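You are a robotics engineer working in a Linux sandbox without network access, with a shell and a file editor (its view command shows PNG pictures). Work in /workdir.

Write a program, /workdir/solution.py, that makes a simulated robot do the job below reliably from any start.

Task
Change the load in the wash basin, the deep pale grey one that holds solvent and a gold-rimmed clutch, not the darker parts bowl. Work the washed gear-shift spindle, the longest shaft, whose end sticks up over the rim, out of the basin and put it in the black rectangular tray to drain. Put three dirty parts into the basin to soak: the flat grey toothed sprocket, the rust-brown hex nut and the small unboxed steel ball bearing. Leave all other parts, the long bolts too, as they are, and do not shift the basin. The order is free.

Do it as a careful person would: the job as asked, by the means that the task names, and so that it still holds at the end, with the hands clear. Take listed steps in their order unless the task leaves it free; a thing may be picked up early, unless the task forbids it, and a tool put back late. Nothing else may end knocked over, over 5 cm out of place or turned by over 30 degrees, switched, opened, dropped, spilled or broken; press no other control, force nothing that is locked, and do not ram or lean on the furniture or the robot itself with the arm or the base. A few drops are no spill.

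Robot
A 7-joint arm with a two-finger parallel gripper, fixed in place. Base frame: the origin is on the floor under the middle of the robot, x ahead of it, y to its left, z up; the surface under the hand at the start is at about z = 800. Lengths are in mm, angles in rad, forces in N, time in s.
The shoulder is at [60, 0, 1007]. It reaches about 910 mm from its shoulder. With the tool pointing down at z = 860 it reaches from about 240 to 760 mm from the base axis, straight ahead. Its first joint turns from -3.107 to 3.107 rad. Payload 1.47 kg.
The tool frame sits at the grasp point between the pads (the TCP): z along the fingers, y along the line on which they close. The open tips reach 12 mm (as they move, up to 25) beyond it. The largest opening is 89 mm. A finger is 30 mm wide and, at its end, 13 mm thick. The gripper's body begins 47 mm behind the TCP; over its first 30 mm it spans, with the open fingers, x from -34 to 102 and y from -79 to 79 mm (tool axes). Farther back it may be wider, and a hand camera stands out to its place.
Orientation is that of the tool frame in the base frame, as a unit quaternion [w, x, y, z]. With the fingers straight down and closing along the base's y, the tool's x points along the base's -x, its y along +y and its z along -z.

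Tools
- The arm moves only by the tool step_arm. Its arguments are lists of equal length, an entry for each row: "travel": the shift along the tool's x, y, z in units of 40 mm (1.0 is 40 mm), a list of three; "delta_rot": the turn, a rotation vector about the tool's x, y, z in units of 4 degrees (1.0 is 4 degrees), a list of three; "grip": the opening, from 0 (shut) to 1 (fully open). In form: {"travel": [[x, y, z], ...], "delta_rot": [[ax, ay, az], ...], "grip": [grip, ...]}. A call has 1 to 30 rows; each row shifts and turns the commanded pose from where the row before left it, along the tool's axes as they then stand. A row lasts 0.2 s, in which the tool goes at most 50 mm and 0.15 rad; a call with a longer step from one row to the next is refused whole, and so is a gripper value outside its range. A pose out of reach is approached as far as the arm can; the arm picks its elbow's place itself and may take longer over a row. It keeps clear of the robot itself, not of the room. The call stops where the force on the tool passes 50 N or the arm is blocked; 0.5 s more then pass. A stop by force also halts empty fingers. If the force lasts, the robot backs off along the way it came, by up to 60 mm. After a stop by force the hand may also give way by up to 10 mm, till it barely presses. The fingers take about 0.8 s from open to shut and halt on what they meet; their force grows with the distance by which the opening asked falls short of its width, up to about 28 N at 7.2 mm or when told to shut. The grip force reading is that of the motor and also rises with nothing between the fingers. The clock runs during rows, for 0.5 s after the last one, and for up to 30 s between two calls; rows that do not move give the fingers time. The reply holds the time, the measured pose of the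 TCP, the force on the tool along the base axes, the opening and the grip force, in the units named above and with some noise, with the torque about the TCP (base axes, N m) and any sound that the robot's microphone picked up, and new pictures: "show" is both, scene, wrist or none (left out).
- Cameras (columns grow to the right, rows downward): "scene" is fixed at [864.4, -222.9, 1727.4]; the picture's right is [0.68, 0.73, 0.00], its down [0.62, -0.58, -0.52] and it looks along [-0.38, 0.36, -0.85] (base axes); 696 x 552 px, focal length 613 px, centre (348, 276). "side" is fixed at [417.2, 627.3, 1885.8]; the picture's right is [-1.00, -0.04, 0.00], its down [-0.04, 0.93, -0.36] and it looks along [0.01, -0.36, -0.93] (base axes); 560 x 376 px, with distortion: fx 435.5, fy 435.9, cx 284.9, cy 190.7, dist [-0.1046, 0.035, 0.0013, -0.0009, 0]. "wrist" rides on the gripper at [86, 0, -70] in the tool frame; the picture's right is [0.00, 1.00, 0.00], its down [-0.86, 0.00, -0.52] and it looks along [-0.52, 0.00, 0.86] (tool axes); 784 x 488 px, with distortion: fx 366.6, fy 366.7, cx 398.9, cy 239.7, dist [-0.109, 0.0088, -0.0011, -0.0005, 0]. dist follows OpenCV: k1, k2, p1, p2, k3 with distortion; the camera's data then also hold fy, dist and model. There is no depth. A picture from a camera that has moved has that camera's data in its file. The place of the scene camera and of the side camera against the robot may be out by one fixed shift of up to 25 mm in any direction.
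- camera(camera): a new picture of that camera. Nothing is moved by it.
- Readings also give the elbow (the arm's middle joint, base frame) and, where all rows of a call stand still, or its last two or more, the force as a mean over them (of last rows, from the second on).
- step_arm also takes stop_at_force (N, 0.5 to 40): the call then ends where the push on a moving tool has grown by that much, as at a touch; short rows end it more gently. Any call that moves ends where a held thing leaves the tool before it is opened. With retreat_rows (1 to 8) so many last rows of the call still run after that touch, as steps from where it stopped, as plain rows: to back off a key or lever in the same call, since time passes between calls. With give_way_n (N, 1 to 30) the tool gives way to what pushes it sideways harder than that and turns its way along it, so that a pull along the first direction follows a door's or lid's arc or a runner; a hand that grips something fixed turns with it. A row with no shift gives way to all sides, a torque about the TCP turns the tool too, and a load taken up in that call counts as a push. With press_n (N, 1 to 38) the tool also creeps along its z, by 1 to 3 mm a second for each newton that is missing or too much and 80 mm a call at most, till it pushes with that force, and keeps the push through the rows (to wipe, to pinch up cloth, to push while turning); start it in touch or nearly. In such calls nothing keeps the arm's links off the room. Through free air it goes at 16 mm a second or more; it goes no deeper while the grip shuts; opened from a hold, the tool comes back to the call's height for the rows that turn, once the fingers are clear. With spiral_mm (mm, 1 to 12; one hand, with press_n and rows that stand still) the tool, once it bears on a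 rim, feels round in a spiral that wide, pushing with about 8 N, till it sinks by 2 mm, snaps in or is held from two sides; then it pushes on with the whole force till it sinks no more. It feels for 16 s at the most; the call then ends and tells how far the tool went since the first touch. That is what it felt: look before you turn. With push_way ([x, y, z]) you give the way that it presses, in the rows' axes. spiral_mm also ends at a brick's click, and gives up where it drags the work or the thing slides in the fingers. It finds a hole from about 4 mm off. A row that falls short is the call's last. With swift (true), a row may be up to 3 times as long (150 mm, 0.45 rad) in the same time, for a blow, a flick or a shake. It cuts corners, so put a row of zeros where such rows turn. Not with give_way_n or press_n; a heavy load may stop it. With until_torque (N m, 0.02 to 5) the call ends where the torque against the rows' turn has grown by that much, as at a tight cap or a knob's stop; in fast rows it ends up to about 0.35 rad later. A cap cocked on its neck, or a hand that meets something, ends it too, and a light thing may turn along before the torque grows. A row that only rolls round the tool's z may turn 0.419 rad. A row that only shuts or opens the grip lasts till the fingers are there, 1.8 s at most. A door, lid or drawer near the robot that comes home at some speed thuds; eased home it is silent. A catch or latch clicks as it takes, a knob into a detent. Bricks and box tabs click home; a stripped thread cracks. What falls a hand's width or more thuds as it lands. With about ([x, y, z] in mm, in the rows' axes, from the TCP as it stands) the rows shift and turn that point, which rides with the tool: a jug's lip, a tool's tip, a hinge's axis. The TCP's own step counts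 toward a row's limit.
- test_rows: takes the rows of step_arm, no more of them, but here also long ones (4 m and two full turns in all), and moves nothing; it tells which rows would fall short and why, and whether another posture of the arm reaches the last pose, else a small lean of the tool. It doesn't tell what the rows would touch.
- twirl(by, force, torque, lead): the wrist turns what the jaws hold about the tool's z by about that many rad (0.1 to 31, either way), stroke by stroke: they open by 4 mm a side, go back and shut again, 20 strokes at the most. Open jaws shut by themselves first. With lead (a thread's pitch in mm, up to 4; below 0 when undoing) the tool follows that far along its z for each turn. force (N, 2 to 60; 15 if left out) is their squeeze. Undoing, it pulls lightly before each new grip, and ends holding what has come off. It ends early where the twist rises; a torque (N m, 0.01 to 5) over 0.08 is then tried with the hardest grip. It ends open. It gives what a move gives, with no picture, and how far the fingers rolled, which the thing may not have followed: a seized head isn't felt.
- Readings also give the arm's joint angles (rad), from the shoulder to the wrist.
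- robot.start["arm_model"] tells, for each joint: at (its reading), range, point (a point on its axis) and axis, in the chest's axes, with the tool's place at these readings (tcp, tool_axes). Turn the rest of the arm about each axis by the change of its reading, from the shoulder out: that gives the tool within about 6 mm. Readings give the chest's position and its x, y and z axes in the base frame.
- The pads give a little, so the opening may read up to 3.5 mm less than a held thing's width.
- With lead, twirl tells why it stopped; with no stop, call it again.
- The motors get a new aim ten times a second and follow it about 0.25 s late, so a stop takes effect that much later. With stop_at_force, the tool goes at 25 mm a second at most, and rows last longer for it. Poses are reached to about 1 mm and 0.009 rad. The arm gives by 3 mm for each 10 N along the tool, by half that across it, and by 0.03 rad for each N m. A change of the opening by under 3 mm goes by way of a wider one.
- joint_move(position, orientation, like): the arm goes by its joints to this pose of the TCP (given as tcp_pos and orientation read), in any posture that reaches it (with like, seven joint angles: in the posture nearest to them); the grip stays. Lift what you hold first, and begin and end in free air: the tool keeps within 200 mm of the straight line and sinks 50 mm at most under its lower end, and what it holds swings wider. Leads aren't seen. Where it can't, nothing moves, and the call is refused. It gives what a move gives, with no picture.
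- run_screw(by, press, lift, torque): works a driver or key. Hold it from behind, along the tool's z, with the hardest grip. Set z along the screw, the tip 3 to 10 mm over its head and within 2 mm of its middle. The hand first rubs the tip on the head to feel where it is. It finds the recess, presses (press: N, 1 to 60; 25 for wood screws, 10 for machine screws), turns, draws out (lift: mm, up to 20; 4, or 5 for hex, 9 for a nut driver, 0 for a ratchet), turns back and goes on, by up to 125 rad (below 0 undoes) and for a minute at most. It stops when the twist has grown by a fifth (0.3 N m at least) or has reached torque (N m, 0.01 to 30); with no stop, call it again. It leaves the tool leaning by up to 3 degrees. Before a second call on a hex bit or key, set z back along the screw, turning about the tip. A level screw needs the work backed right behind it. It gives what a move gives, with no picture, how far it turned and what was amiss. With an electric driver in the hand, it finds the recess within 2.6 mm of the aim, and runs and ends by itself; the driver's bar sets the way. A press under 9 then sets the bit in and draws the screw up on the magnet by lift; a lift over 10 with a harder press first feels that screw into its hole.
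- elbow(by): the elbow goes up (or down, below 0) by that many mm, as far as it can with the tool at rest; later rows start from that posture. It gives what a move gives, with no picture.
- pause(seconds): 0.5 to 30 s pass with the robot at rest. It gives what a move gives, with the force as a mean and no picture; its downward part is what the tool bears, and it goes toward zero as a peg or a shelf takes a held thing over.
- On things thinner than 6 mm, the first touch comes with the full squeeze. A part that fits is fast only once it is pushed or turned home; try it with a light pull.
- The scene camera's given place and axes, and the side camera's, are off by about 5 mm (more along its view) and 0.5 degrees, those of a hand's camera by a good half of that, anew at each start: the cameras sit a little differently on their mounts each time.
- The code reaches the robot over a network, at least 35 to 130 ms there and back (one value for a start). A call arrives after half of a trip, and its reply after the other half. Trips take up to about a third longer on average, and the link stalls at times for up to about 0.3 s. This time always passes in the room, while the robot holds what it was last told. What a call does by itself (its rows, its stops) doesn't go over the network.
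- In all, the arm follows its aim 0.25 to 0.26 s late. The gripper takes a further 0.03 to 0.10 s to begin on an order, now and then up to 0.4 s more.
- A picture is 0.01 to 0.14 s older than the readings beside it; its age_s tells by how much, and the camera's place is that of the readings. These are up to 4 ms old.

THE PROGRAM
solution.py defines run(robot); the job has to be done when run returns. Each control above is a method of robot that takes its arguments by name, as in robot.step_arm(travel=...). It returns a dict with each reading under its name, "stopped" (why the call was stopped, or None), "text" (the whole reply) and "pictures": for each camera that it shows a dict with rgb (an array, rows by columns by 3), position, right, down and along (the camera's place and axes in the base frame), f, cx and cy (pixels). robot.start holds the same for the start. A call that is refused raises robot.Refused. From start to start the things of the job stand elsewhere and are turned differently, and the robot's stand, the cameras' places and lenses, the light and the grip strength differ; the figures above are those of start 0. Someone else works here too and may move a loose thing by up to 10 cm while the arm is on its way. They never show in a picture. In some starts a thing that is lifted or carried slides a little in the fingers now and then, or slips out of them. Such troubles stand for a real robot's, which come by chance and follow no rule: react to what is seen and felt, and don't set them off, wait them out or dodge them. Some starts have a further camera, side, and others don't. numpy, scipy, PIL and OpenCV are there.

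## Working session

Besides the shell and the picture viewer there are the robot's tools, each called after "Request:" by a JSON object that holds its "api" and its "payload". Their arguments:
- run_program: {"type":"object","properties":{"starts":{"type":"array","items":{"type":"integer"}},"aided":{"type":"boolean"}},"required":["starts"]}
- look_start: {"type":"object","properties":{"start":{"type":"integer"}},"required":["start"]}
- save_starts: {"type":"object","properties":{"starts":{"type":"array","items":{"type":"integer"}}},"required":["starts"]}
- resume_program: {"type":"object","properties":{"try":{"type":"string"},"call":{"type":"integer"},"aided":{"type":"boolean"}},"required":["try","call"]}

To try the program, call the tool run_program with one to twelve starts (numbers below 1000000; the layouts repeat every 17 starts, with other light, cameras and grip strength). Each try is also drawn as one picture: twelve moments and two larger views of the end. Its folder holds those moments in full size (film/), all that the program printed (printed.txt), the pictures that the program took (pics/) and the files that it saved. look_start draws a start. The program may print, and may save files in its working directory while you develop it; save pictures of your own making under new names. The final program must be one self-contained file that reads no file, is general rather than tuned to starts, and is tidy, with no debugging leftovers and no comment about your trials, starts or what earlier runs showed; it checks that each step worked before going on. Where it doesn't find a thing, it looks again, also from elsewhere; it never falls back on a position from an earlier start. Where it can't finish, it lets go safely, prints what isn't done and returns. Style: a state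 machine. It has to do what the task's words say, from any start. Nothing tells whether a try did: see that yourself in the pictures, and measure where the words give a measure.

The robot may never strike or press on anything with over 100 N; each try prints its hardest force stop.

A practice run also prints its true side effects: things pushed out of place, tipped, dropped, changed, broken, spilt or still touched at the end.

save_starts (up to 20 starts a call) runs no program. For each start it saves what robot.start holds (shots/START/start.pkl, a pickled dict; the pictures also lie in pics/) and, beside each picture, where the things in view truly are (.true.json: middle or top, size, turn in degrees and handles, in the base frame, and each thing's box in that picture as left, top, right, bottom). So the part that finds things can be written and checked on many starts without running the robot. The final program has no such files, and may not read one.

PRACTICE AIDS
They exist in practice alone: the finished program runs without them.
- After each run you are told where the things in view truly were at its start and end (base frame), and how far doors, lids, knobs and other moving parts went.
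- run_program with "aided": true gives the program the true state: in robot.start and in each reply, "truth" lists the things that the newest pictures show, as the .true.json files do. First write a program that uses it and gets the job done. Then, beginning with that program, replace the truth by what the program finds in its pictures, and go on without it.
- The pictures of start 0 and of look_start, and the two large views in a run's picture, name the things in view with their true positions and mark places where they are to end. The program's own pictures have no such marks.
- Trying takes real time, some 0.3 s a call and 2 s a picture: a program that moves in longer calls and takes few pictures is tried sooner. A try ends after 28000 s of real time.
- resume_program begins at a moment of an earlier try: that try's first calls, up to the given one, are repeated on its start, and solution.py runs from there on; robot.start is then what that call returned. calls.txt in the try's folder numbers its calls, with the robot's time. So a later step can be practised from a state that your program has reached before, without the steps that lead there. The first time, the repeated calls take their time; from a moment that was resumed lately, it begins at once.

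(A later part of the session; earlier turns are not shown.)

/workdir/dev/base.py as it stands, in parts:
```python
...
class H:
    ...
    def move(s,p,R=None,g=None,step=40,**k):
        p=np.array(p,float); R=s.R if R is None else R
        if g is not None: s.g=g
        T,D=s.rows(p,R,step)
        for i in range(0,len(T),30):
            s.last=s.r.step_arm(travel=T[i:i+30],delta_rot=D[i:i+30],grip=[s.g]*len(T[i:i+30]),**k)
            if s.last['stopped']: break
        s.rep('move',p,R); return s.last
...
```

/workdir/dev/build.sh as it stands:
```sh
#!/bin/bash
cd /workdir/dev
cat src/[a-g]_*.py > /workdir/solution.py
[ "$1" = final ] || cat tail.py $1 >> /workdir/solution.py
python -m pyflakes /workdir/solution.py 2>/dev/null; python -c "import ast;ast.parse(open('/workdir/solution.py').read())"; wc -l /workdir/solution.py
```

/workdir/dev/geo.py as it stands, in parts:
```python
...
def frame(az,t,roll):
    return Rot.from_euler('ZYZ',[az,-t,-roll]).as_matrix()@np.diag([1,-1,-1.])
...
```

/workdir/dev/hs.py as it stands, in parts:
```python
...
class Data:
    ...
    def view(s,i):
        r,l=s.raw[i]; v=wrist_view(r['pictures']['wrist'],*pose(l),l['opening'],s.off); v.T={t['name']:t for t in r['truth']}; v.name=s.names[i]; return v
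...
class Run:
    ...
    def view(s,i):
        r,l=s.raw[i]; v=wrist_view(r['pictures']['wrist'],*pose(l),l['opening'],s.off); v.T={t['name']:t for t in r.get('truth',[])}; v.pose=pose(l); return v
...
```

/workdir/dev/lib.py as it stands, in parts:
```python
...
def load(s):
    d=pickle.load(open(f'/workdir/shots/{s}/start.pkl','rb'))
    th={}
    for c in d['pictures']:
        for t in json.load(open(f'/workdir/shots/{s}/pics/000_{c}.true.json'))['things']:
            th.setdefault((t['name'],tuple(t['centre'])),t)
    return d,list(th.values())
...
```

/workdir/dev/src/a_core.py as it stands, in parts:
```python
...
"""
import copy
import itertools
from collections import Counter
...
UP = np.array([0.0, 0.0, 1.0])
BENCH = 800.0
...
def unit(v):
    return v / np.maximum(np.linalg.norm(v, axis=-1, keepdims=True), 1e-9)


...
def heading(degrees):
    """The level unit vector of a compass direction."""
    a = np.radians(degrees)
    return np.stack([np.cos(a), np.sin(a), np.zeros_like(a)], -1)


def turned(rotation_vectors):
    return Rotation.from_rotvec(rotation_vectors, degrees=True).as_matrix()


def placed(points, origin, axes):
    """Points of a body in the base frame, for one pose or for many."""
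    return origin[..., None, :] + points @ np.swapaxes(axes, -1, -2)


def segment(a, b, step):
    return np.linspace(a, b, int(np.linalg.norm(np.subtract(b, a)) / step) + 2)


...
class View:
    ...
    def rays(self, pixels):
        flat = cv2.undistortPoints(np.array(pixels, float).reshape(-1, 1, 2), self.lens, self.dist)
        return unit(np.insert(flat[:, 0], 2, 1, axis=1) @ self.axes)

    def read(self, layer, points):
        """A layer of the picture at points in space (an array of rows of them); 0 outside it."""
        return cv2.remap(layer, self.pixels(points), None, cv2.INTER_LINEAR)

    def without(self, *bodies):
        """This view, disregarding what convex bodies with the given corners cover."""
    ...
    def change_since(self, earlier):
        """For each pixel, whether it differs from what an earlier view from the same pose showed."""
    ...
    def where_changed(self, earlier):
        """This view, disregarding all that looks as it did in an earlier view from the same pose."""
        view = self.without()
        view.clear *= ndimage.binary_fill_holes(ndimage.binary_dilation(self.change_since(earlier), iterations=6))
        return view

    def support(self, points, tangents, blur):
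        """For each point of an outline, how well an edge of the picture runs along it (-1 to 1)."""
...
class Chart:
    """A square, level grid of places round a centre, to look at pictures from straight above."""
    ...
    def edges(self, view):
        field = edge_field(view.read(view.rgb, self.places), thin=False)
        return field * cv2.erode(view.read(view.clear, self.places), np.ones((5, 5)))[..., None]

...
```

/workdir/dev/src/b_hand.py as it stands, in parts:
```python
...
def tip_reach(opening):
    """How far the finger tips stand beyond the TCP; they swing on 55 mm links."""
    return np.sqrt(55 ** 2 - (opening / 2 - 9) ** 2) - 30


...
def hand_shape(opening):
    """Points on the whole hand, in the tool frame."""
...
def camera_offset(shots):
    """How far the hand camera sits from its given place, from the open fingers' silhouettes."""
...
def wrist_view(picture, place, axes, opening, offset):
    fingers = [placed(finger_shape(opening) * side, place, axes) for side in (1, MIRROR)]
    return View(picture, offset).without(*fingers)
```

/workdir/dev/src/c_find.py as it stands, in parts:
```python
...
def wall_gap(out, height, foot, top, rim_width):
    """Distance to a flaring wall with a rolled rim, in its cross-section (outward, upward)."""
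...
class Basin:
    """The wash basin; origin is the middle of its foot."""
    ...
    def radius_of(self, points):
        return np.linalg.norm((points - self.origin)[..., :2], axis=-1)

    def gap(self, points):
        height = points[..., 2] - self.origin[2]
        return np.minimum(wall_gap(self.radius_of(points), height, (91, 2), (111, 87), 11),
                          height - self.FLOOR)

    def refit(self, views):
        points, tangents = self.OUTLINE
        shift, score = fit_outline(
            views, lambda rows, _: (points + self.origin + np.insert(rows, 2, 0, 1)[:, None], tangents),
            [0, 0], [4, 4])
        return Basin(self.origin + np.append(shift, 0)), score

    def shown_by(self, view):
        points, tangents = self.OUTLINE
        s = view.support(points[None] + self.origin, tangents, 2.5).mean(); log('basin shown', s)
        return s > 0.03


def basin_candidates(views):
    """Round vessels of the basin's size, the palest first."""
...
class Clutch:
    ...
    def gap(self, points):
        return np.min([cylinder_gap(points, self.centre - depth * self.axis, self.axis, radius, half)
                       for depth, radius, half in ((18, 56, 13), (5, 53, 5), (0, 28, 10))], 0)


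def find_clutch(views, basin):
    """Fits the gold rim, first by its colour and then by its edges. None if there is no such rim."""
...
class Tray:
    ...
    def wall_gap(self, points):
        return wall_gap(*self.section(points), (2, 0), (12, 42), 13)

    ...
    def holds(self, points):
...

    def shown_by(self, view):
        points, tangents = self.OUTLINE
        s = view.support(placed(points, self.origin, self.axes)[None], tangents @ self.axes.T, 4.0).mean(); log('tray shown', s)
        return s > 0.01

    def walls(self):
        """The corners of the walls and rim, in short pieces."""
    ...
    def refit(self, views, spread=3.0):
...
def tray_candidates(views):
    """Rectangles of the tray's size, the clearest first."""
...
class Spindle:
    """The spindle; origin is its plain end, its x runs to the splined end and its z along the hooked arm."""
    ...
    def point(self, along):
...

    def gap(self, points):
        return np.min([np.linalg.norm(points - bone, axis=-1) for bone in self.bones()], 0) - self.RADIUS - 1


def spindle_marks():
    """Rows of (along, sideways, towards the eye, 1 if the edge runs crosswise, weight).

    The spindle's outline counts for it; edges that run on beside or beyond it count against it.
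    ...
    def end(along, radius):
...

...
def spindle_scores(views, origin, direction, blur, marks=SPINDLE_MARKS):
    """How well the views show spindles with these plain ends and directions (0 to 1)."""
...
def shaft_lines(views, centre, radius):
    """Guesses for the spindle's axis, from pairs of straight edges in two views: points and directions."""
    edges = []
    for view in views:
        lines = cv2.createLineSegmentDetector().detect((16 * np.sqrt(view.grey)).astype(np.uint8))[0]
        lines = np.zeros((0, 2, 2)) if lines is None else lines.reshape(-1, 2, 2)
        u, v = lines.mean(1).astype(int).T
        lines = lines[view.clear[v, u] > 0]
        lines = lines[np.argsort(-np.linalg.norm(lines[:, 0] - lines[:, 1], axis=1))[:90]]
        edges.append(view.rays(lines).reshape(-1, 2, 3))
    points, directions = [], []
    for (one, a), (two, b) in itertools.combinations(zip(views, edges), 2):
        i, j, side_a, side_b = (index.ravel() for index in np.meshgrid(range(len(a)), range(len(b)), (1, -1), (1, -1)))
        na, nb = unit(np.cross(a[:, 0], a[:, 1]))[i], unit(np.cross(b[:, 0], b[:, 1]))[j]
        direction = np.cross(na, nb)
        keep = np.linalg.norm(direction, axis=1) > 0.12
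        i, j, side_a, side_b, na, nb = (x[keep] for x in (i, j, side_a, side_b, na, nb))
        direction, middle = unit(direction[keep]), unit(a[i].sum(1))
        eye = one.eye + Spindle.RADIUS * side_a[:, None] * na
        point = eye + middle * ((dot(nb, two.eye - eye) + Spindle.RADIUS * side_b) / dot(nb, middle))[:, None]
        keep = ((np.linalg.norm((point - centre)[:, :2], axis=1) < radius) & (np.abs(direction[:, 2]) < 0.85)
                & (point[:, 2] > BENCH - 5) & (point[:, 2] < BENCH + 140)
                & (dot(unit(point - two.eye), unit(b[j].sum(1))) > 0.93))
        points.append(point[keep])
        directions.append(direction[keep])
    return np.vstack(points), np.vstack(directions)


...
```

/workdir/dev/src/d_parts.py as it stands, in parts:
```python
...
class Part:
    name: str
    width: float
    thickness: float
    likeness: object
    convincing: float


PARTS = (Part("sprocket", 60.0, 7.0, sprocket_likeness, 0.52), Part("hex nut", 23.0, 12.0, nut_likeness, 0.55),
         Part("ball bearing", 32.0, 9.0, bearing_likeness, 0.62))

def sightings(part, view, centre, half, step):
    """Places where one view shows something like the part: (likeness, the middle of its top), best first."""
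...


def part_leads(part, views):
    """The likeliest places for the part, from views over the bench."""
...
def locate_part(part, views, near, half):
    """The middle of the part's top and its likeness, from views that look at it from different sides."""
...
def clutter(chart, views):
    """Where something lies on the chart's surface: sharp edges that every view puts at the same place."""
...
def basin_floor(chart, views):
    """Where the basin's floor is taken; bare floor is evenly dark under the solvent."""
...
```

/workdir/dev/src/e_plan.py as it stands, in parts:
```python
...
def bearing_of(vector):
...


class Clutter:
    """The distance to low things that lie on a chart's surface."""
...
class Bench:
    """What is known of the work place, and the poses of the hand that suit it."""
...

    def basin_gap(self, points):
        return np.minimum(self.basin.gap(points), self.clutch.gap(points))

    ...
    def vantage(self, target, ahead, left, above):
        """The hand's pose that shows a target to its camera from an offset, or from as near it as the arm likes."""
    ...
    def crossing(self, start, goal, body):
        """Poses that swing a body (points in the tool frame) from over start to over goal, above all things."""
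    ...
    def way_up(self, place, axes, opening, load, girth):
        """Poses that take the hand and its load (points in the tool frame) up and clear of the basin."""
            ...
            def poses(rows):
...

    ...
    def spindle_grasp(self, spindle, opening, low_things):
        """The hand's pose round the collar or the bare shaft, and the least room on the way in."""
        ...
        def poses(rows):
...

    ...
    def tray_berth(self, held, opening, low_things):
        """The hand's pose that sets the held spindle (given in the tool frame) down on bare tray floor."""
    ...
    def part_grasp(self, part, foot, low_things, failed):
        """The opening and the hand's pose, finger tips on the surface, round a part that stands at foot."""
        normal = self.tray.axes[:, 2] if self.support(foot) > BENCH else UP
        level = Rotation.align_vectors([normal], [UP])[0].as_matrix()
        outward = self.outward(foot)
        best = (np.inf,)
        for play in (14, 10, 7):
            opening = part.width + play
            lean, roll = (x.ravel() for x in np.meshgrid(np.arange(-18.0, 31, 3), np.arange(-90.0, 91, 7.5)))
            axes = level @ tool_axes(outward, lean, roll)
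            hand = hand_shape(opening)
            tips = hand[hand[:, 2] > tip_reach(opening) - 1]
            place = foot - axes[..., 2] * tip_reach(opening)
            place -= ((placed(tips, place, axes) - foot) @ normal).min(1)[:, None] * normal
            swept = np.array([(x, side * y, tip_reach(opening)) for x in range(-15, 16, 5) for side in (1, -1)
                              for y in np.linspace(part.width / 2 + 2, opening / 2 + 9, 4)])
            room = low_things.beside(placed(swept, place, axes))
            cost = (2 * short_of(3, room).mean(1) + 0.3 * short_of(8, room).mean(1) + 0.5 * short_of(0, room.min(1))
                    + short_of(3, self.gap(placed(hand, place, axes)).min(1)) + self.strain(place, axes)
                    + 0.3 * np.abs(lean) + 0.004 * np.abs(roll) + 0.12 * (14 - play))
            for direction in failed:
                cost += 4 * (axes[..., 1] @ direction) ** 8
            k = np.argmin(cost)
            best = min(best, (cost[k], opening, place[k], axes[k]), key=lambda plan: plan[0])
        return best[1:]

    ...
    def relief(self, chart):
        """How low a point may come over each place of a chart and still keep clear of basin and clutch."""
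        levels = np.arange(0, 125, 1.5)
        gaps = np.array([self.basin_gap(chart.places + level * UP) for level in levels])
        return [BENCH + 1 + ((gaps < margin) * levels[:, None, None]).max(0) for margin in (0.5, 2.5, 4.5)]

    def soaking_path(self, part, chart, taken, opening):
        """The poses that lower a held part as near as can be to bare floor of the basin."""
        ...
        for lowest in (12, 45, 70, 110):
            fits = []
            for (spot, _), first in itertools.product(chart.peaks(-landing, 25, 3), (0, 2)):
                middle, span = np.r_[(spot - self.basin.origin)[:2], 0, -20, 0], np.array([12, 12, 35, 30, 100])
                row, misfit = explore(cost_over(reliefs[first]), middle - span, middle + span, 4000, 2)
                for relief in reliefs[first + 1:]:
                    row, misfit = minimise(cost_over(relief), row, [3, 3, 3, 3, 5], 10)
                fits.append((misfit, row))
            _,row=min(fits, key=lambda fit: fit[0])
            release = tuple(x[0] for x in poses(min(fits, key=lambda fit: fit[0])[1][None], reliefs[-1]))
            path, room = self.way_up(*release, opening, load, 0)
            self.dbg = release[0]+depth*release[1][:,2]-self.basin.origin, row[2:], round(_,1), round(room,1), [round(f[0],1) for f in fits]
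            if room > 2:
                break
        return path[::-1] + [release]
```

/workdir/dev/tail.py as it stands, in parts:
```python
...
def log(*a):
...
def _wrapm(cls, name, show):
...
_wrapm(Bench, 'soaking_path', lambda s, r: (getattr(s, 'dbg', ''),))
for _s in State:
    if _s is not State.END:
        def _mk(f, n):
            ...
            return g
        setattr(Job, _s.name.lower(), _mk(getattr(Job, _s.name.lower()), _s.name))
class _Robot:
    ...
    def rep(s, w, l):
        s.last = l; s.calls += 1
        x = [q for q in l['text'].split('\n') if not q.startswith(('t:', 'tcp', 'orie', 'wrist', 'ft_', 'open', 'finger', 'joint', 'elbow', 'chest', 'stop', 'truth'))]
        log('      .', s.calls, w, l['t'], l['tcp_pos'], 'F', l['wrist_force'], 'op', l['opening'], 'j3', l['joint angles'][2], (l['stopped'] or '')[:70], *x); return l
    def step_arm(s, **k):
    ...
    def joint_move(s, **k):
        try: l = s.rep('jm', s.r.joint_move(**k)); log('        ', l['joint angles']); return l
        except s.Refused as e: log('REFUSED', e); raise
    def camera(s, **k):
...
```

```bash
cd /workdir/dev; mkdir -p old/v1; cp src/* old/v1/
cat > src/f_arm.py <<'EOF'


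# ---------------------------------------------------------------- the arm

class Hindered(Exception):
    """A move that should have been free did not reach its end."""


class Slipped(Exception):
    """The held thing has left the fingers."""


class Arm:
    """Moves, grips and looks, in the base frame. A pose is a place and a matrix of axes."""

    def __init__(self, robot):
        self.robot, self.reading = robot, robot.start
        self.aim = self.pose
        self.asked_opening = FULL_OPENING
        self.holding = False
        self.camera_offset = np.zeros(3)

    @property
    def pose(self):
        w, x, y, z = self.reading["orientation"]
        return np.array(self.reading["tcp_pos"], float), Rotation.from_quat([x, y, z, w]).as_matrix()

    @property
    def opening(self):
        return self.reading["opening"]

    @property
    def stopped(self):
        return self.reading["stopped"] or ""

    def check_hold(self):
        if self.holding and (self.opening < 3 or "left the tool" in self.stopped):
            self.holding = False
            raise Slipped

    def step(self, poses, **options):
        """One call with a row for each pose. The aim follows the robot's commanded pose."""
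        rows = list(zip([self.aim] + poses, poses))
        self.reading = self.robot.step_arm(
            travel=[((goal - place) @ axes / 40).tolist() for (place, axes), (goal, _) in rows],
            delta_rot=[(turn_between(axes, goal) / 4).tolist() for (_, axes), (_, goal) in rows],
            grip=[self.asked_opening / FULL_OPENING] * len(rows), **options)
        if self.stopped or "out of reach" in self.reading["text"]:
            way = [pose for start, goal in rows for pose in between(start, goal, 12)]
            nearest = min(way, key=lambda pose: np.linalg.norm(pose[0] - self.pose[0]))
            self.aim = nearest if "as was asked" in self.stopped else self.pose
        else:
            self.aim = poses[-1]
        self.check_hold()

    def follow(self, poses, pace=35.0, guard=None):
        """Goes through poses by pace mm a row. With a guard (N), tells whether a touch ended the move."""
        way = []
        for start, goal in zip([self.aim] + poses, poses):
            length, turn = np.linalg.norm(goal[0] - start[0]), np.linalg.norm(turn_between(start[1], goal[1]))
            way += between(start, goal, int(max(length / pace, turn / min(7, pace / 3))) + 1)
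        for first in range(0, len(way), 30):
            self.step(way[first:first + 30], **({"stop_at_force": guard} if guard else {}))
            if guard and "force" in self.stopped:
                return True
            if self.stopped or "out of reach" in self.reading["text"]:
                raise Hindered
        return False

    def shift(self, by, pace=35.0, guard=None):
        place, axes = self.aim
        return self.follow([(place + by, axes)], pace, guard)

    def settle(self, pose, like=None):
        """Takes up a pose in free air exactly, in the posture nearest to the given or the present one."""
        x, y, z, w = Rotation.from_matrix(pose[1]).as_quat().tolist()
        try:
            self.reading = self.robot.joint_move(position=pose[0].tolist(), orientation=[w, x, y, z],
                                                 like=like or self.reading["joint angles"])
        except self.robot.Refused:
            return
        self.aim = self.pose if self.stopped else pose
        self.check_hold()

    def open(self, opening):
        self.asked_opening, self.holding = opening, False
        self.step([self.aim])

    def shut(self):
        self.open(0.0)
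        self.holding = self.opening > 3

    def shot(self):
        return self.robot.camera(camera="wrist")["pictures"]["wrist"], *self.pose

    def look(self):
        return wrist_view(*self.shot(), self.opening, self.camera_offset)
EOF
python - <<'EOF'
import re
def sub(f,a,b,n=1):
    s=open(f).read(); assert s.count(a)>=1,(f,a); open(f,'w').write(s.replace(a,b,n))
sub('src/a_core.py','''def segment(a, b, step):''','''def turn_between(axes, later):
    """The rotation vector that leads from one set of axes to another, about the first set."""
    return Rotation.from_matrix(axes.T @ later).as_rotvec(degrees=True)


def between(start, goal, count):
    """Evenly spaced poses after start, up to goal."""
    (place, axes), turn = start, turn_between(start[1], goal[1])
    return [(place + share * (goal[0] - place), axes @ turned(share * turn)) for share in np.arange(1, count + 1) / count]


def segment(a, b, step):''')
sub('src/c_find.py','''        height = points[..., 2] - self.origin[2]
        return np.minimum(wall_gap(self.radius_of(points), height, (91, 2), (111, 87), 11),
                          height - self.FLOOR)''','''        radius, height = self.radius_of(points), points[..., 2] - self.origin[2]
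        return np.minimum(wall_gap(radius, height, (91, 2), (111, 87), 11),
                          np.maximum(height - self.FLOOR, radius - self.FLOOR_RADIUS))''')
sub('src/c_find.py','''        lines = np.zeros((0, 2, 2)) if lines is None else lines.reshape(-1, 2, 2)
        u, v = lines.mean(1).astype(int).T
        lines = lines[view.clear[v, u] > 0]
        lines = lines[np.argsort(-np.linalg.norm(lines[:, 0] - lines[:, 1], axis=1))[:90]]
        edges.append(view.rays(lines).reshape(-1, 2, 3))
    points, directions = [], []
    for (one, a), (two, b) in itertools.combinations(zip(views, edges), 2):''','''        if lines is None:
            continue
        lines = lines.reshape(-1, 2, 2)
        lines = lines[ndimage.map_coordinates(view.clear, lines.mean(1).T[::-1], order=0) > 0]
        lines = lines[np.argsort(-np.linalg.norm(lines[:, 0] - lines[:, 1], axis=1))[:90]]
        if len(lines):
            edges.append((view, view.rays(lines).reshape(-1, 2, 3)))
    points, directions = [np.zeros((0, 3))], [np.zeros((0, 3))]
    for (one, a), (two, b) in itertools.combinations(edges, 2):''')
sub('src/e_plan.py','''        for play in (14, 10, 7):''','''        for play in (11, 7):''')
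sub('src/e_plan.py','''            place -= ((placed(tips, place, axes) - foot) @ normal).min(1)[:, None] * normal
''','''            heights = (placed(tips, place, axes) - foot) @ normal
            place -= heights.min(1)[:, None] * normal
''')
sub('src/e_plan.py','''                    + 0.3 * np.abs(lean) + 0.004 * np.abs(roll) + 0.12 * (14 - play))''','''                    + 4 * np.ptp(heights, axis=1) / part.thickness + 8 * np.abs(axes[..., 1] @ (normal - UP))
                    + 0.004 * np.abs(roll) + 0.15 * (11 - play))''')
sub('src/e_plan.py','for margin in (0.5, 2.5, 4.5)]','for margin in (0.5, 3, 5.5)]')
sub('src/e_plan.py','''    def basin_gap(self, points):''','''    def posture(self, place, axes):
        """Joint angles (rad) that come near a pose with the elbow upright."""
        wrist = place - 247 * axes[:, 2] - self.shoulder
        outward, reach = bearing_of(wrist), min(np.linalg.norm(wrist), 640)
        fold = np.degrees(np.arccos(reach / 650))
        upper_arm = np.degrees(np.arccos(unit(wrist)[2])) - fold
        pitch = np.degrees(np.arctan2(axes[:, 2] @ heading(outward), axes[2, 2])) % 360
        twist = (bearing_of(axes[:, 0]) - outward + 180) % 360 - 180
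        return np.radians([outward, upper_arm, 0, 2 * fold, 0, pitch - upper_arm - 2 * fold, -twist]).tolist()

    def basin_gap(self, points):''')
EOF
cat kin.py | head -60; python - <<'EOF'
import pickle,numpy as np
np.set_printoptions(precision=2,suppress=True)
s=pickle.load(open('/workdir/shots/0/start.pkl','rb')) if __import__('os').path.exists('/workdir/shots/0/start.pkl') else None
print(s and s['arm_model'])
EOF
```

```text
import numpy as np
from scipy.spatial.transform import Rotation as Rot
from scipy.optimize import least_squares
class Arm:
    def __init__(s, start):
        m=start['arm_model']; s.at=np.array(m['at']); s.rng=np.array(m['range'])
        o=np.array(start['chest position'])
        s.pt=np.array(m['point'])+o; s.ax=np.array(m['axis']); s.ax/=np.linalg.norm(s.ax,axis=1)[:,None]
        s.p0=np.array(m['tcp'])+o; s.R0=Rot.from_matrix(np.array(m['tool_axes']).T).as_matrix()
    def fk(s,q,pts=False):
        R=np.eye(3); t=np.zeros(3); P=[]
        Rs=Rot.from_rotvec(s.ax*(np.array(q)-s.at)[:,None]).as_matrix()
        for i in range(7):
            P.append(R@s.pt[i]+t)
            t=t+R@(s.pt[i]-Rs[i]@s.pt[i]); R=R@Rs[i]
        return (R@s.p0+t,R@s.R0,P) if pts else (R@s.p0+t,R@s.R0)
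    def ik(s,p,R,q0):
        def f(q):
            a,B=s.fk(q)
            return np.r_[a-p,200*Rot.from_matrix(B@R.T).as_rotvec(),0.5*q[2]]
        r=least_squares(f,np.clip(q0,s.rng[:,0]+.03,s.rng[:,1]-.03),bounds=(s.rng[:,0]+.02,s.rng[:,1]-.02))
        return r.x,np.linalg.norm(r.fun[:6])
def tool(az,tilt,roll=0):
    # lean towards az by tilt; roll 0: camera on the far side
    R0=np.array([[1,0,0],[0,-1,0],[0,0,-1.]])
    return Rot.from_euler('z',az).as_matrix()@Rot.from_euler('y',-tilt).as_matrix()@R0@Rot.from_euler('z',roll).as_matrix()
{'at': [1.26711, -0.61558, -0.59533, 2.06752, -0.33022, 1.60151, -2.3904], 'range': [[-3.05433, 3.05433], [-2.02458, 2.05949], [-3.05433, 3.05433], [-0.05236, 3.15905], [-3.05433, 3.05433], [-1.65806, 3.10669], [-3.05433, 3.05433]], 'point': [[60.0, 0.0, 0.0], [60.0, 0.0, 0.0], [9.4, -161.5, 239.2], [48.1, -136.4, 264.3], [313.7, 77.4, 348.3], [313.7, 77.4, 348.3], [369.3, 129.3, 251.4]], 'axis': [[0.0, 0.0, 1.0], [-0.9542, 0.2991, 0.0], [-0.1727, -0.551, 0.8164], [-0.6532, 0.6845, 0.3238], [0.7304, 0.6823, 0.0313], [-0.6826, 0.7308, -0.0002], [0.0005, 0.0002, -1.0]], 'slides': [False, False, False, False, False, False, False], 'tcp': [369.4, 129.3, 101.6], 'tool_axes': [[-1.0, -0.0001, -0.0005], [-0.0001, 1.0, 0.0002], [0.0005, 0.0002, -1.0]]}
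```

```bash
cd /workdir/dev; python - <<'EOF'
import re
s=open('src/e_plan.py').read()
a=s.index('    def posture('); b=s.index('    def basin_gap(')
s=s[:a]+s[b:]
s=s.replace('''            _,row=min(fits, key=lambda fit: fit[0])
            release = tuple(x[0] for x in poses(min(fits, key=lambda fit: fit[0])[1][None], reliefs[-1]))
''','''            _, row = min(fits, key=lambda fit: fit[0])
            release = tuple(x[0] for x in poses(row[None], reliefs[-1]))
''')
open('src/e_plan.py','w').write(s)
s=open('src/f_arm.py').read()
s=s.replace('''    def settle(self, pose, like=None):
        """Takes up a pose in free air exactly, in the posture nearest to the given or the present one."""
        x, y, z, w = Rotation.from_matrix(pose[1]).as_quat().tolist()
        try:
            self.reading = self.robot.joint_move(position=pose[0].tolist(), orientation=[w, x, y, z],
                                                 like=like or self.reading["joint angles"])
''','''    def settle(self, pose, outward=None):
        """Takes up a pose in free air exactly; given the arm's compass direction, with the elbow upright."""
        x, y, z, w = Rotation.from_matrix(pose[1]).as_quat().tolist()
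        like = list(self.reading["joint angles"])
        if outward is not None:
            like[::2] = float(np.radians(outward)), 0, 0, 0
        try:
            self.reading = self.robot.joint_move(position=pose[0].tolist(), orientation=[w, x, y, z], like=like)
''')
open('src/f_arm.py','w').write(s)
s=open('src/c_find.py').read()
s=s.replace("return s > 0.03","return s > 0.1").replace("return s > 0.01","return s > 0.1")
open('src/c_find.py','w').write(s)
EOF
cat > src/g_job.py <<'EOF'


# ---------------------------------------------------------------- the job

SPINDLE = "spindle"
ATTEMPTS = 7
NOTHING = np.zeros((0, 3))
BASIN_EYES = np.array([(-45, 85, 300), (-60, -10, 310), (-10, -90, 300)])
TRAY_EYES = np.array([(-60, 70, 360), (60, 0, 360), (-60, -70, 360)])
PART_EYES = np.array([(70, 50, 230), (70, -50, 230)])


class State(Enum):
    SURVEY = auto()
    FIND_TRAY = auto()
    FIND_BASIN = auto()
    CHOOSE = auto()
    FIND_SPINDLE = auto()
    GRASP_SPINDLE = auto()
    LIFT_SPINDLE = auto()
    LAY_SPINDLE = auto()
    CHECK_SPINDLE = auto()
    SEARCH_SPINDLE = auto()
    FIND_PART = auto()
    GRASP_PART = auto()
    CARRY_PART = auto()
    RELEASE_PART = auto()
    CHECK_PART = auto()
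    SEARCH_PART = auto()
    RECOVER = auto()
    GIVE_UP = auto()
    FINISH = auto()
    END = auto()


class Job:
    """The state machine. Each state is the method of its name, which returns the next state."""

    def __init__(self, robot):
        self.arm = Arm(robot)
        self.bench = Bench(np.add(robot.start["chest position"], robot.start["arm_model"]["point"][1]))
        self.waiting, self.done = [SPINDLE, *PARTS], []
        self.visits, self.surveys = Counter(), 0
        self.overviews, self.leads = [], {}
        self.basins = self.trays = self.basin_views = self.tray_views = None
        self.near = self.spindle = self.top = self.things = None
        self.failed_grips = []
        self.held = self.way_in = self.way_on = self.berth = None

    def run(self):
        state = State.SURVEY
        while state is not State.END:
            self.visits[state] += 1
            if self.visits[state] > ATTEMPTS:
                state = State.GIVE_UP
            try:
                state = getattr(self, state.name.lower())()
            except Slipped:
                state = self.after_slip()
            except (Hindered, self.arm.robot.Refused):
                state = State.END if state is State.FINISH else State.RECOVER
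        for item in (SPINDLE, *PARTS):
            if item not in self.done:
                print("Not done: the spindle is not in the tray." if item is SPINDLE
                      else f"Not done: the {item.name} is not in the basin.")

    @property
    def item(self):
        return self.waiting[0]

    def next_item(self, done):
        item = self.waiting.pop(0)
        if done:
            self.done.append(item)
        self.visits.clear()
        self.failed_grips, self.near = [], None

    # ------------------------------------------------------------ shared moves

    def go(self, pose, load=NOTHING, pace=35.0):
        """Up, across and down to a pose."""
        body = np.vstack([hand_shape(self.arm.opening), load])
        self.arm.follow(self.bench.crossing(self.arm.aim, pose, body) + [pose], pace)

    def go_to_look(self, pose):
        self.arm.asked_opening = FULL_OPENING
        self.go(pose)
        self.arm.settle(pose, self.bench.outward(pose[0]))

    def look_from(self, pose):
        self.go_to_look(pose)
        return self.arm.look()

    def look_round(self, target, eyes, state):
        """Poses round a target, each with its view; they move on with each visit to a state."""
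        turn = (0, 25, -25)[(self.visits[state] - 1) % 3]
        poses = [self.bench.vantage(target, *eye) for eye in eyes @ turned(turn * UP)]
        return [(pose, self.look_from(pose)) for pose in poses]

    def look_again(self, seen):
        return [(pose, self.look_from(pose)) for pose, _ in seen]

    def changes_near(self, place):
        """The survey's nearest views taken anew, showing only what has changed."""
        nearest = sorted(self.overviews, key=lambda seen: np.linalg.norm((seen[1].eye - place)[:2]))
        return [self.look_from(pose).where_changed(earlier) for pose, earlier in nearest[:4]]

    def hover(self, pose, opening):
        """Brings the fingers in line with a grasp, and gives the view from there."""
        place, axes = pose
        self.way_in = [(place - 70 * axes[:, 2], axes), pose]
        self.arm.asked_opening = opening
        self.go(self.way_in[0])
        self.arm.settle(self.way_in[0])
        return self.arm.look()

    def back_off(self, opening):
        """Lets go, and draws the fingers back and up."""
        self.arm.open(opening)
        self.arm.shift(20 * UP - 40 * self.arm.aim[1][:, 2], 10)

    def put_back(self):
        """Sets what is held down where it was picked up."""
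        arm = self.arm
        if np.linalg.norm((arm.aim[0] - self.way_in[-1][0])[:2]) > 60:
            self.go(self.way_in[0], self.held.bones() if self.item is SPINDLE else NOTHING, 20)
        arm.follow([pose for pose in self.way_in[:-1] if pose[0][2] < arm.aim[0][2]] + self.way_in[-1:], 4, guard=4)
        self.back_off(min(arm.opening + 12, FULL_OPENING))

    # ------------------------------------------------------------ getting to know the bench

    def survey(self):
        """Looks over the whole bench, from other places each time."""
        bench, turn = self.bench, (0, 14, -14)[self.surveys % 3]
        self.surveys += 1
        poses = [bench.vantage(bench.shoulder * [1, 1, 0] + radius * heading(compass + turn) + BENCH * UP, ahead, 0, above)
                 for radius, ahead, above, compasses in ((380, 20, 430, (-40, 0, 40)), (750, -65, 480, (28, 0, -28)))
                 for compass in compasses]
        if not self.overviews:
            self.arm.settle(poses[0], bench.outward(poses[0][0]))
        shots = []
        for pose in poses:
            self.go_to_look(pose)
            shots.append(self.arm.shot())
        self.arm.camera_offset = camera_offset(shots)
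        views = [wrist_view(*shot, FULL_OPENING, self.arm.camera_offset) for shot in shots]
        self.overviews = list(zip(poses, views))
        self.basins, self.trays = basin_candidates(views)[:3], tray_candidates(views)
        self.leads = {part: part_leads(part, views) for part in self.waiting if part is not SPINDLE}
        return State.FIND_TRAY

    def find_tray(self):
        for guess in self.trays:
            self.tray_views = self.look_round(guess.origin, TRAY_EYES, State.FIND_TRAY)
            tray, score = guess.refit(views_of(self.tray_views), 4)
            if score > 0.3:
                self.bench.tray = tray
                return State.FIND_BASIN
        return State.SURVEY

    def find_basin(self):
        for guess in self.basins:
            self.basin_views = self.look_round(guess.origin, BASIN_EYES, State.FIND_BASIN)
            basin, score = guess.refit(views_of(self.basin_views))
            clutch = find_clutch(views_of(self.basin_views), basin) if score > 0.2 else None
            if clutch:
                self.bench.basin, self.bench.clutch, self.basins = basin, clutch, [basin]
                return State.CHOOSE
        return State.SURVEY

    def choose(self):
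        """Takes up the first thing that is still to do."""
        if not self.waiting:
            return State.FINISH
        if self.bench.clutch is None:
            return State.SURVEY
        return State.FIND_SPINDLE if self.item is SPINDLE else State.FIND_PART

    # ------------------------------------------------------------ the spindle

    def find_spindle(self):
        bench = self.bench
        if self.near is None:
            self.near, views = bench.basin.origin, views_of(self.basin_views)
        else:
            self.near = self.near * [1, 1, 0] + BENCH * UP
            views = views_of(self.look_round(self.near, BASIN_EYES, State.FIND_SPINDLE))
            if bench.basin.radius_of(self.near) < Basin.RIM:
                bench.clutch = find_clutch(views, bench.basin) or bench.clutch
        spindle = find_spindle([view.without(*bench.tray.walls()) for view in views], self.near, 130)
        if spindle is None:
            return State.SEARCH_SPINDLE
        if bench.tray.holds(spindle.bones()):
            self.next_item(done=True)
            return State.FIND_BASIN
        chart = bench.chart(spindle.point(Spindle.COLLAR), 120)
        self.spindle, self.things = spindle, Clutter(chart, clutter(chart, views) & (spindle.gap(chart.places) > 8))
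        return State.GRASP_SPINDLE

    def grasp_spindle(self):
        arm, bench, spindle = self.arm, self.bench, self.spindle
        place, axes, room = bench.spindle_grasp(spindle, 30, self.things)
        if room < 1:
            return State.FIND_SPINDLE
        self.held = Spindle((spindle.origin - place) @ axes, axes.T @ spindle.axes)
        self.way_on, _ = bench.way_up(place, axes, 17, self.held.bones(), Spindle.RADIUS + 1)
        chart = bench.chart(bench.tray.origin, 200)
        self.berth = bench.tray_berth(self.held, 34, Clutter(chart, clutter(chart, views_of(self.tray_views))))
        if not spindle.shown_by(self.hover((place, axes), 30)):
            return State.FIND_SPINDLE
        if arm.follow(self.way_in[1:], 4, guard=4):
            arm.shift(-1.5 * axes[:, 2], 2)
        if np.linalg.norm(arm.aim[0] - place) < 6:
            arm.shut()
            if 9 < arm.opening < 21:
                self.way_in = self.way_on[::-1] + [arm.aim]
                return State.LIFT_SPINDLE
            arm.open(30)
        arm.follow(self.way_in[:1], 10)
        return State.FIND_SPINDLE

    def lift_spindle(self):
        """Works the spindle out between the clutch and the wall, giving way to what it meets."""
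        arm, way = self.arm, self.way_on
        for _ in range(4):
            if not arm.follow(way, 4, guard=6):
                return State.LAY_SPINDLE
            height = arm.aim[0][2]
            aside = 3 * unit(np.multiply(arm.reading["wrist_force"], [1, 1, 0]))
            arm.shift(aside - 2 * UP, 2)
            way = [(place + aside, axes) for place, axes in way if place[2] > height] or way[-1:]
        self.put_back()
        return State.FIND_SPINDLE

    def lay_spindle(self):
        arm, (place, axes) = self.arm, self.berth
        bones = self.held.bones()
        sagging = bones @ turned([0, 25 * np.sign(self.held.axes[0, 0]), 0]).T
        arm.follow(self.bench.crossing(arm.aim, self.berth, np.vstack([bones, sagging])), 20)
        if not self.bench.tray.shown_by(arm.look()):
            self.put_back()
            return State.SURVEY
        if not arm.follow([(place + 12 * UP, axes)], 5, guard=6):
            arm.follow([(place - 25 * UP, axes)], 2.5, guard=2)
        self.near = place
        self.back_off(34)
        return State.CHECK_SPINDLE

    def check_spindle(self):
        seen = self.look_again(self.tray_views)
        tray = self.bench.tray = self.bench.tray.refit(views_of(seen))[0]
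        changes = [now.where_changed(then) for now, then in zip(views_of(seen), views_of(self.tray_views))]
        spindle = find_spindle(changes, tray.origin, 220)
        if spindle is None:
            return State.FIND_SPINDLE
        if not tray.holds(spindle.bones()):
            self.near = spindle.point(Spindle.LENGTH / 2)
            return State.FIND_SPINDLE
        self.next_item(done=True)
        return State.FIND_BASIN

    def search_spindle(self):
        """Looks for the spindle wherever the bench has changed, and else in the basin."""
        spindle = find_spindle(self.changes_near(self.near), self.near, 350)
        self.near = self.bench.basin.origin if spindle is None else spindle.point(Spindle.LENGTH / 2)
        return State.FIND_SPINDLE

    # ------------------------------------------------------------ the dirty parts

    def find_part(self):
        """Looks closely at each place where the part may lie."""
        part, bench, leads = self.item, self.bench, self.leads[self.item]
        while leads:
            lead = leads.pop(0)
            if bench.basin.radius_of(lead) < Basin.FLOOR_RADIUS:
                continue
            near = lead * [1, 1, 0] + (bench.support(lead) + part.thickness) * UP
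            views = views_of(self.look_round(near, PART_EYES, State.FIND_PART))
            score, top = locate_part(part, views, near, 110 if self.near is not None else 35)
            if score > part.convincing and bench.basin.radius_of(top) > Basin.FLOOR_RADIUS:
                self.top = self.near = top
                self.leads[part] = [top]
                if np.linalg.norm((top - near)[:2]) > 35:
                    return State.FIND_PART
                chart = bench.chart(top, 75)
                beside = np.linalg.norm((chart.places - top)[..., :2], axis=-1) > part.width / 2 + 4
                self.things = Clutter(chart, clutter(chart, views) & beside)
                return State.GRASP_PART
        return State.SEARCH_PART

    def grasp_part(self):
        arm, bench, part, top = self.arm, self.bench, self.item, self.top
        foot = top * [1, 1, 0] + max(bench.support(top), top[2] - part.thickness - 8) * UP
        opening, place, axes = bench.part_grasp(part, foot, self.things, self.failed_grips)
        floor = Chart(bench.basin.origin + 10 * UP, 100, 1.0)
        self.way_on = bench.soaking_path(part, floor, basin_floor(floor, views_of(self.basin_views)), part.width + 6)
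        score, seen = sightings(part, self.hover((place, axes), opening), top, 25, 0.5)[0]
        if score < 0.6 * part.convincing or np.linalg.norm(seen - top) > 4:
            return State.FIND_PART
        if not arm.follow([(place - 7 * axes[:, 2], axes)], 5, guard=3):
            arm.follow([(place + 6 * axes[:, 2], axes)], 1.5, guard=2.5)
        if arm.aim[0][2] - place[2] + foot[2] < top[2] - 2:
            arm.shift((tip_reach(opening) - tip_reach(part.width)) * axes[:, 2], 5)
            arm.shut()
            if part.narrowest < arm.opening < part.width + 3:
                self.way_in[-1] = arm.aim
                return State.CARRY_PART
            arm.open(opening)
        self.failed_grips.append(axes[:, 1])
        arm.follow(self.way_in[:1], 15)
        return State.FIND_PART

    def carry_part(self):
        self.arm.shift(20 * UP, 5)
        self.go(self.way_on[0], pace=25)
        self.arm.settle(self.way_on[0])
        if self.bench.basin.shown_by(self.arm.look()):
            return State.RELEASE_PART
        self.put_back()
        return State.SURVEY

    def release_part(self):
        arm, way = self.arm, self.way_on
        if arm.follow(way[1:], 5, guard=3):
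            arm.shift(3 * UP, 3)
        self.near = arm.aim[0]
        arm.open(self.item.width + 6)
        self.leave_basin()
        return State.CHECK_PART

    def leave_basin(self):
        """Takes the hand back up along the way it came down."""
        above = [pose for pose in self.way_on[:0:-1] if pose[0][2] > self.arm.aim[0][2] + 2]
        self.arm.follow(above + self.way_on[:1], 10)

    def check_part(self):
        """Whether something of the part's size is new inside the basin."""
        earlier, self.basin_views = self.basin_views, self.look_again(self.basin_views)
        chart = Chart(self.bench.basin.origin + 20 * UP, 100, 1.0)
        inside = self.bench.basin.radius_of(chart.places) < 100
        area = max((now.read(np.float32(now.change_since(then)), chart.places) * inside).sum()
                   for now, then in zip(views_of(self.basin_views), views_of(earlier)))
        log('area', area)
        if area < 0.2 * self.item.width ** 2:
            return State.SEARCH_PART
        self.next_item(done=True)
        return State.CHOOSE

    def search_part(self):
        """Looks for the part wherever the bench has changed, or else surveys it anew."""
        if self.near is None or self.visits[State.SEARCH_PART] % 3 == 0:
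            return State.SURVEY
        self.leads[self.item] = part_leads(self.item, self.changes_near(self.near)) + [self.top]
        return State.FIND_PART

    # ------------------------------------------------------------ setbacks and the end

    def after_slip(self):
        self.near = self.arm.pose[0]
        if self.item is SPINDLE:
            return State.SEARCH_SPINDLE
        return State.CHECK_PART if self.bench.basin.radius_of(self.near) < 200 else State.SEARCH_PART

    def recover(self):
        """Gets the hand free and empty after a hindered move."""
        if self.arm.holding:
            self.put_back()
        else:
            self.arm.shift(-20 * self.arm.aim[1][:, 2], 5, guard=10)
        return State.CHOOSE

    def give_up(self):
        """Sets down whatever is held and goes on to the next thing."""
        if self.bench.clutch is None:
            return State.FINISH
        self.next_item(done=False)
        if self.arm.holding:
            with contextlib.suppress(Hindered, Slipped):
                self.arm.shift((BENCH - self.arm.aim[0][2]) * UP, 4, guard=3)
            self.back_off(min(self.arm.opening + 12, FULL_OPENING))
        return State.CHOOSE

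    def finish(self):
        self.go_to_look(self.bench.vantage(self.bench.shoulder * [1, 1, 0] + [400, 0, BENCH], 0, 0, 430))
        return State.END


def views_of(seen):
    return [view for _, view in seen]


def run(robot):
    Job(robot).run()
EOF
python - <<'EOF'
def sub(f,a,b,n=1):
    s=open(f).read(); assert s.count(a)>=1,(f,a); open(f,'w').write(s.replace(a,b,n))
sub('src/a_core.py','import copy\n','import contextlib\nimport copy\n')
sub('src/d_parts.py','''    thickness: float
''','''    thickness: float
    narrowest: float
''')
sub('src/d_parts.py','''PARTS = (Part("sprocket", 60.0, 7.0, sprocket_likeness, 0.52), Part("hex nut", 23.0, 12.0, nut_likeness, 0.55),
         Part("ball bearing", 32.0, 9.0, bearing_likeness, 0.62))''','''PARTS = (Part("sprocket", 60.0, 7.0, 50.0, sprocket_likeness, 0.52),
         Part("hex nut", 23.0, 12.0, 9.0, nut_likeness, 0.55),
         Part("ball bearing", 32.0, 9.0, 26.0, bearing_likeness, 0.62))''')
sub('src/c_find.py','''self.bones()], 0) - self.RADIUS - 1
''','''self.bones()], 0) - self.RADIUS - 1

    def shown_by(self, view):
        s = spindle_scores([view], self.origin[None], self.axes[None, :, 0], 3.0)[0]; log('spindle shown', s)
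        return s > 0.05
''')
sub('tail.py','''l = s.rep('jm', s.r.joint_move(**k)); log('        ', l['joint angles']); return l''','''l = s.rep('jm', s.r.joint_move(**k)); log('          err', np.subtract(l['tcp_pos'], k['position']), l['joint angles']); return l''')
sub('tail.py','''_wrapm(Basin, 'refit\'''','''_step = Arm.step
def _s(self, poses, **k):
    try: _step(self, poses, **k)
    finally:
        if 'stop_at_force' in k or len(poses) < 3: log('          err', self.pose[0] - self.aim[0], turn_between(self.aim[1], self.pose[1]))
Arm.step = _s
_wrapm(Basin, 'refit\'''')
sub('tail.py',"for _s in State:\n    if _s is not State.END:","for _t in State:\n    if _t is not State.END:")
sub('tail.py',"setattr(Job, _s.name.lower(), _mk(getattr(Job, _s.name.lower()), _s.name))","setattr(Job, _t.name.lower(), _mk(getattr(Job, _t.name.lower()), _t.name))")
EOF
./build.sh; grep -h "stopped in row" ../runs/00[5-7]*/log.txt ../runs/005*/printed.txt 2>/dev/null | sed 's/.*stopped in row [0-9]*//' | cut -c1-200 | sort | uniq -c | sort -rn | head -5; grep -h -o "stopped in row.*" ../runs/006_start0/calls.txt | head -3; python - <<'EOF'
import pickle,glob
for f in sorted(glob.glob('/workdir/runs/005_start*/*wrist.pkl')):
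    r,l=pickle.load(open(f,'rb'))
    if l['stopped']: print(l['stopped'])
EOF
```

```text
1616 /workdir/solution.py
     29 : the force on the tool changed by as much as was asked; the commanded pose now lies on the row's line, as far along as the tool got
      6 : the force on the tool changed by as much as was aske
      2 : the held thing left the tool; the commanded pose is now the measured one
      1 : the held thing left the tool; the commanded pose is  mean force: [-0.82, 0.16, 4.37]
      1 : the force on the tool passed its limit at 81 N (the readings are from after the stop); the commanded pose is now the measured one
stopped in row 3: the force on the tool changed by as much as was asked; the commanded pose now lies on the row's line, as far along as the tool got
stopped in row 4: the force on the tool changed by as much as was asked; the commanded pose now lies on the row's line, as far along as the tool got
stopped in row 4: the force on the tool changed by as much as was asked; the commanded pose now lies on the row's line, as far along as the tool got
stopped in row 3: the force on the tool changed by as much as was asked; the commanded pose now lies on the row's line, as far along as the tool got
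stopped in row 3: the force on the tool changed by as much as was asked; the commanded pose now lies on the row's line, as far along as the tool got
stopped in row 3: the force on the tool changed by as much as was asked; the commanded pose now lies on the row's line, as far along as the tool got
stopped in row 3: the force on the tool changed by as much as was asked; the commanded pose now lies on the row's line, as far along as the tool got
stopped in row 3: the force on the tool changed by as much as was asked; the commanded pose now lies on the row's line, as far along as the tool got
stopped in row 6: the force on the tool passed its limit at 50 N (the readings are from after the stop); the commanded pose is now the measured one
stopped in row 1: the held thing left the tool; the commanded pose is now the measured one
```

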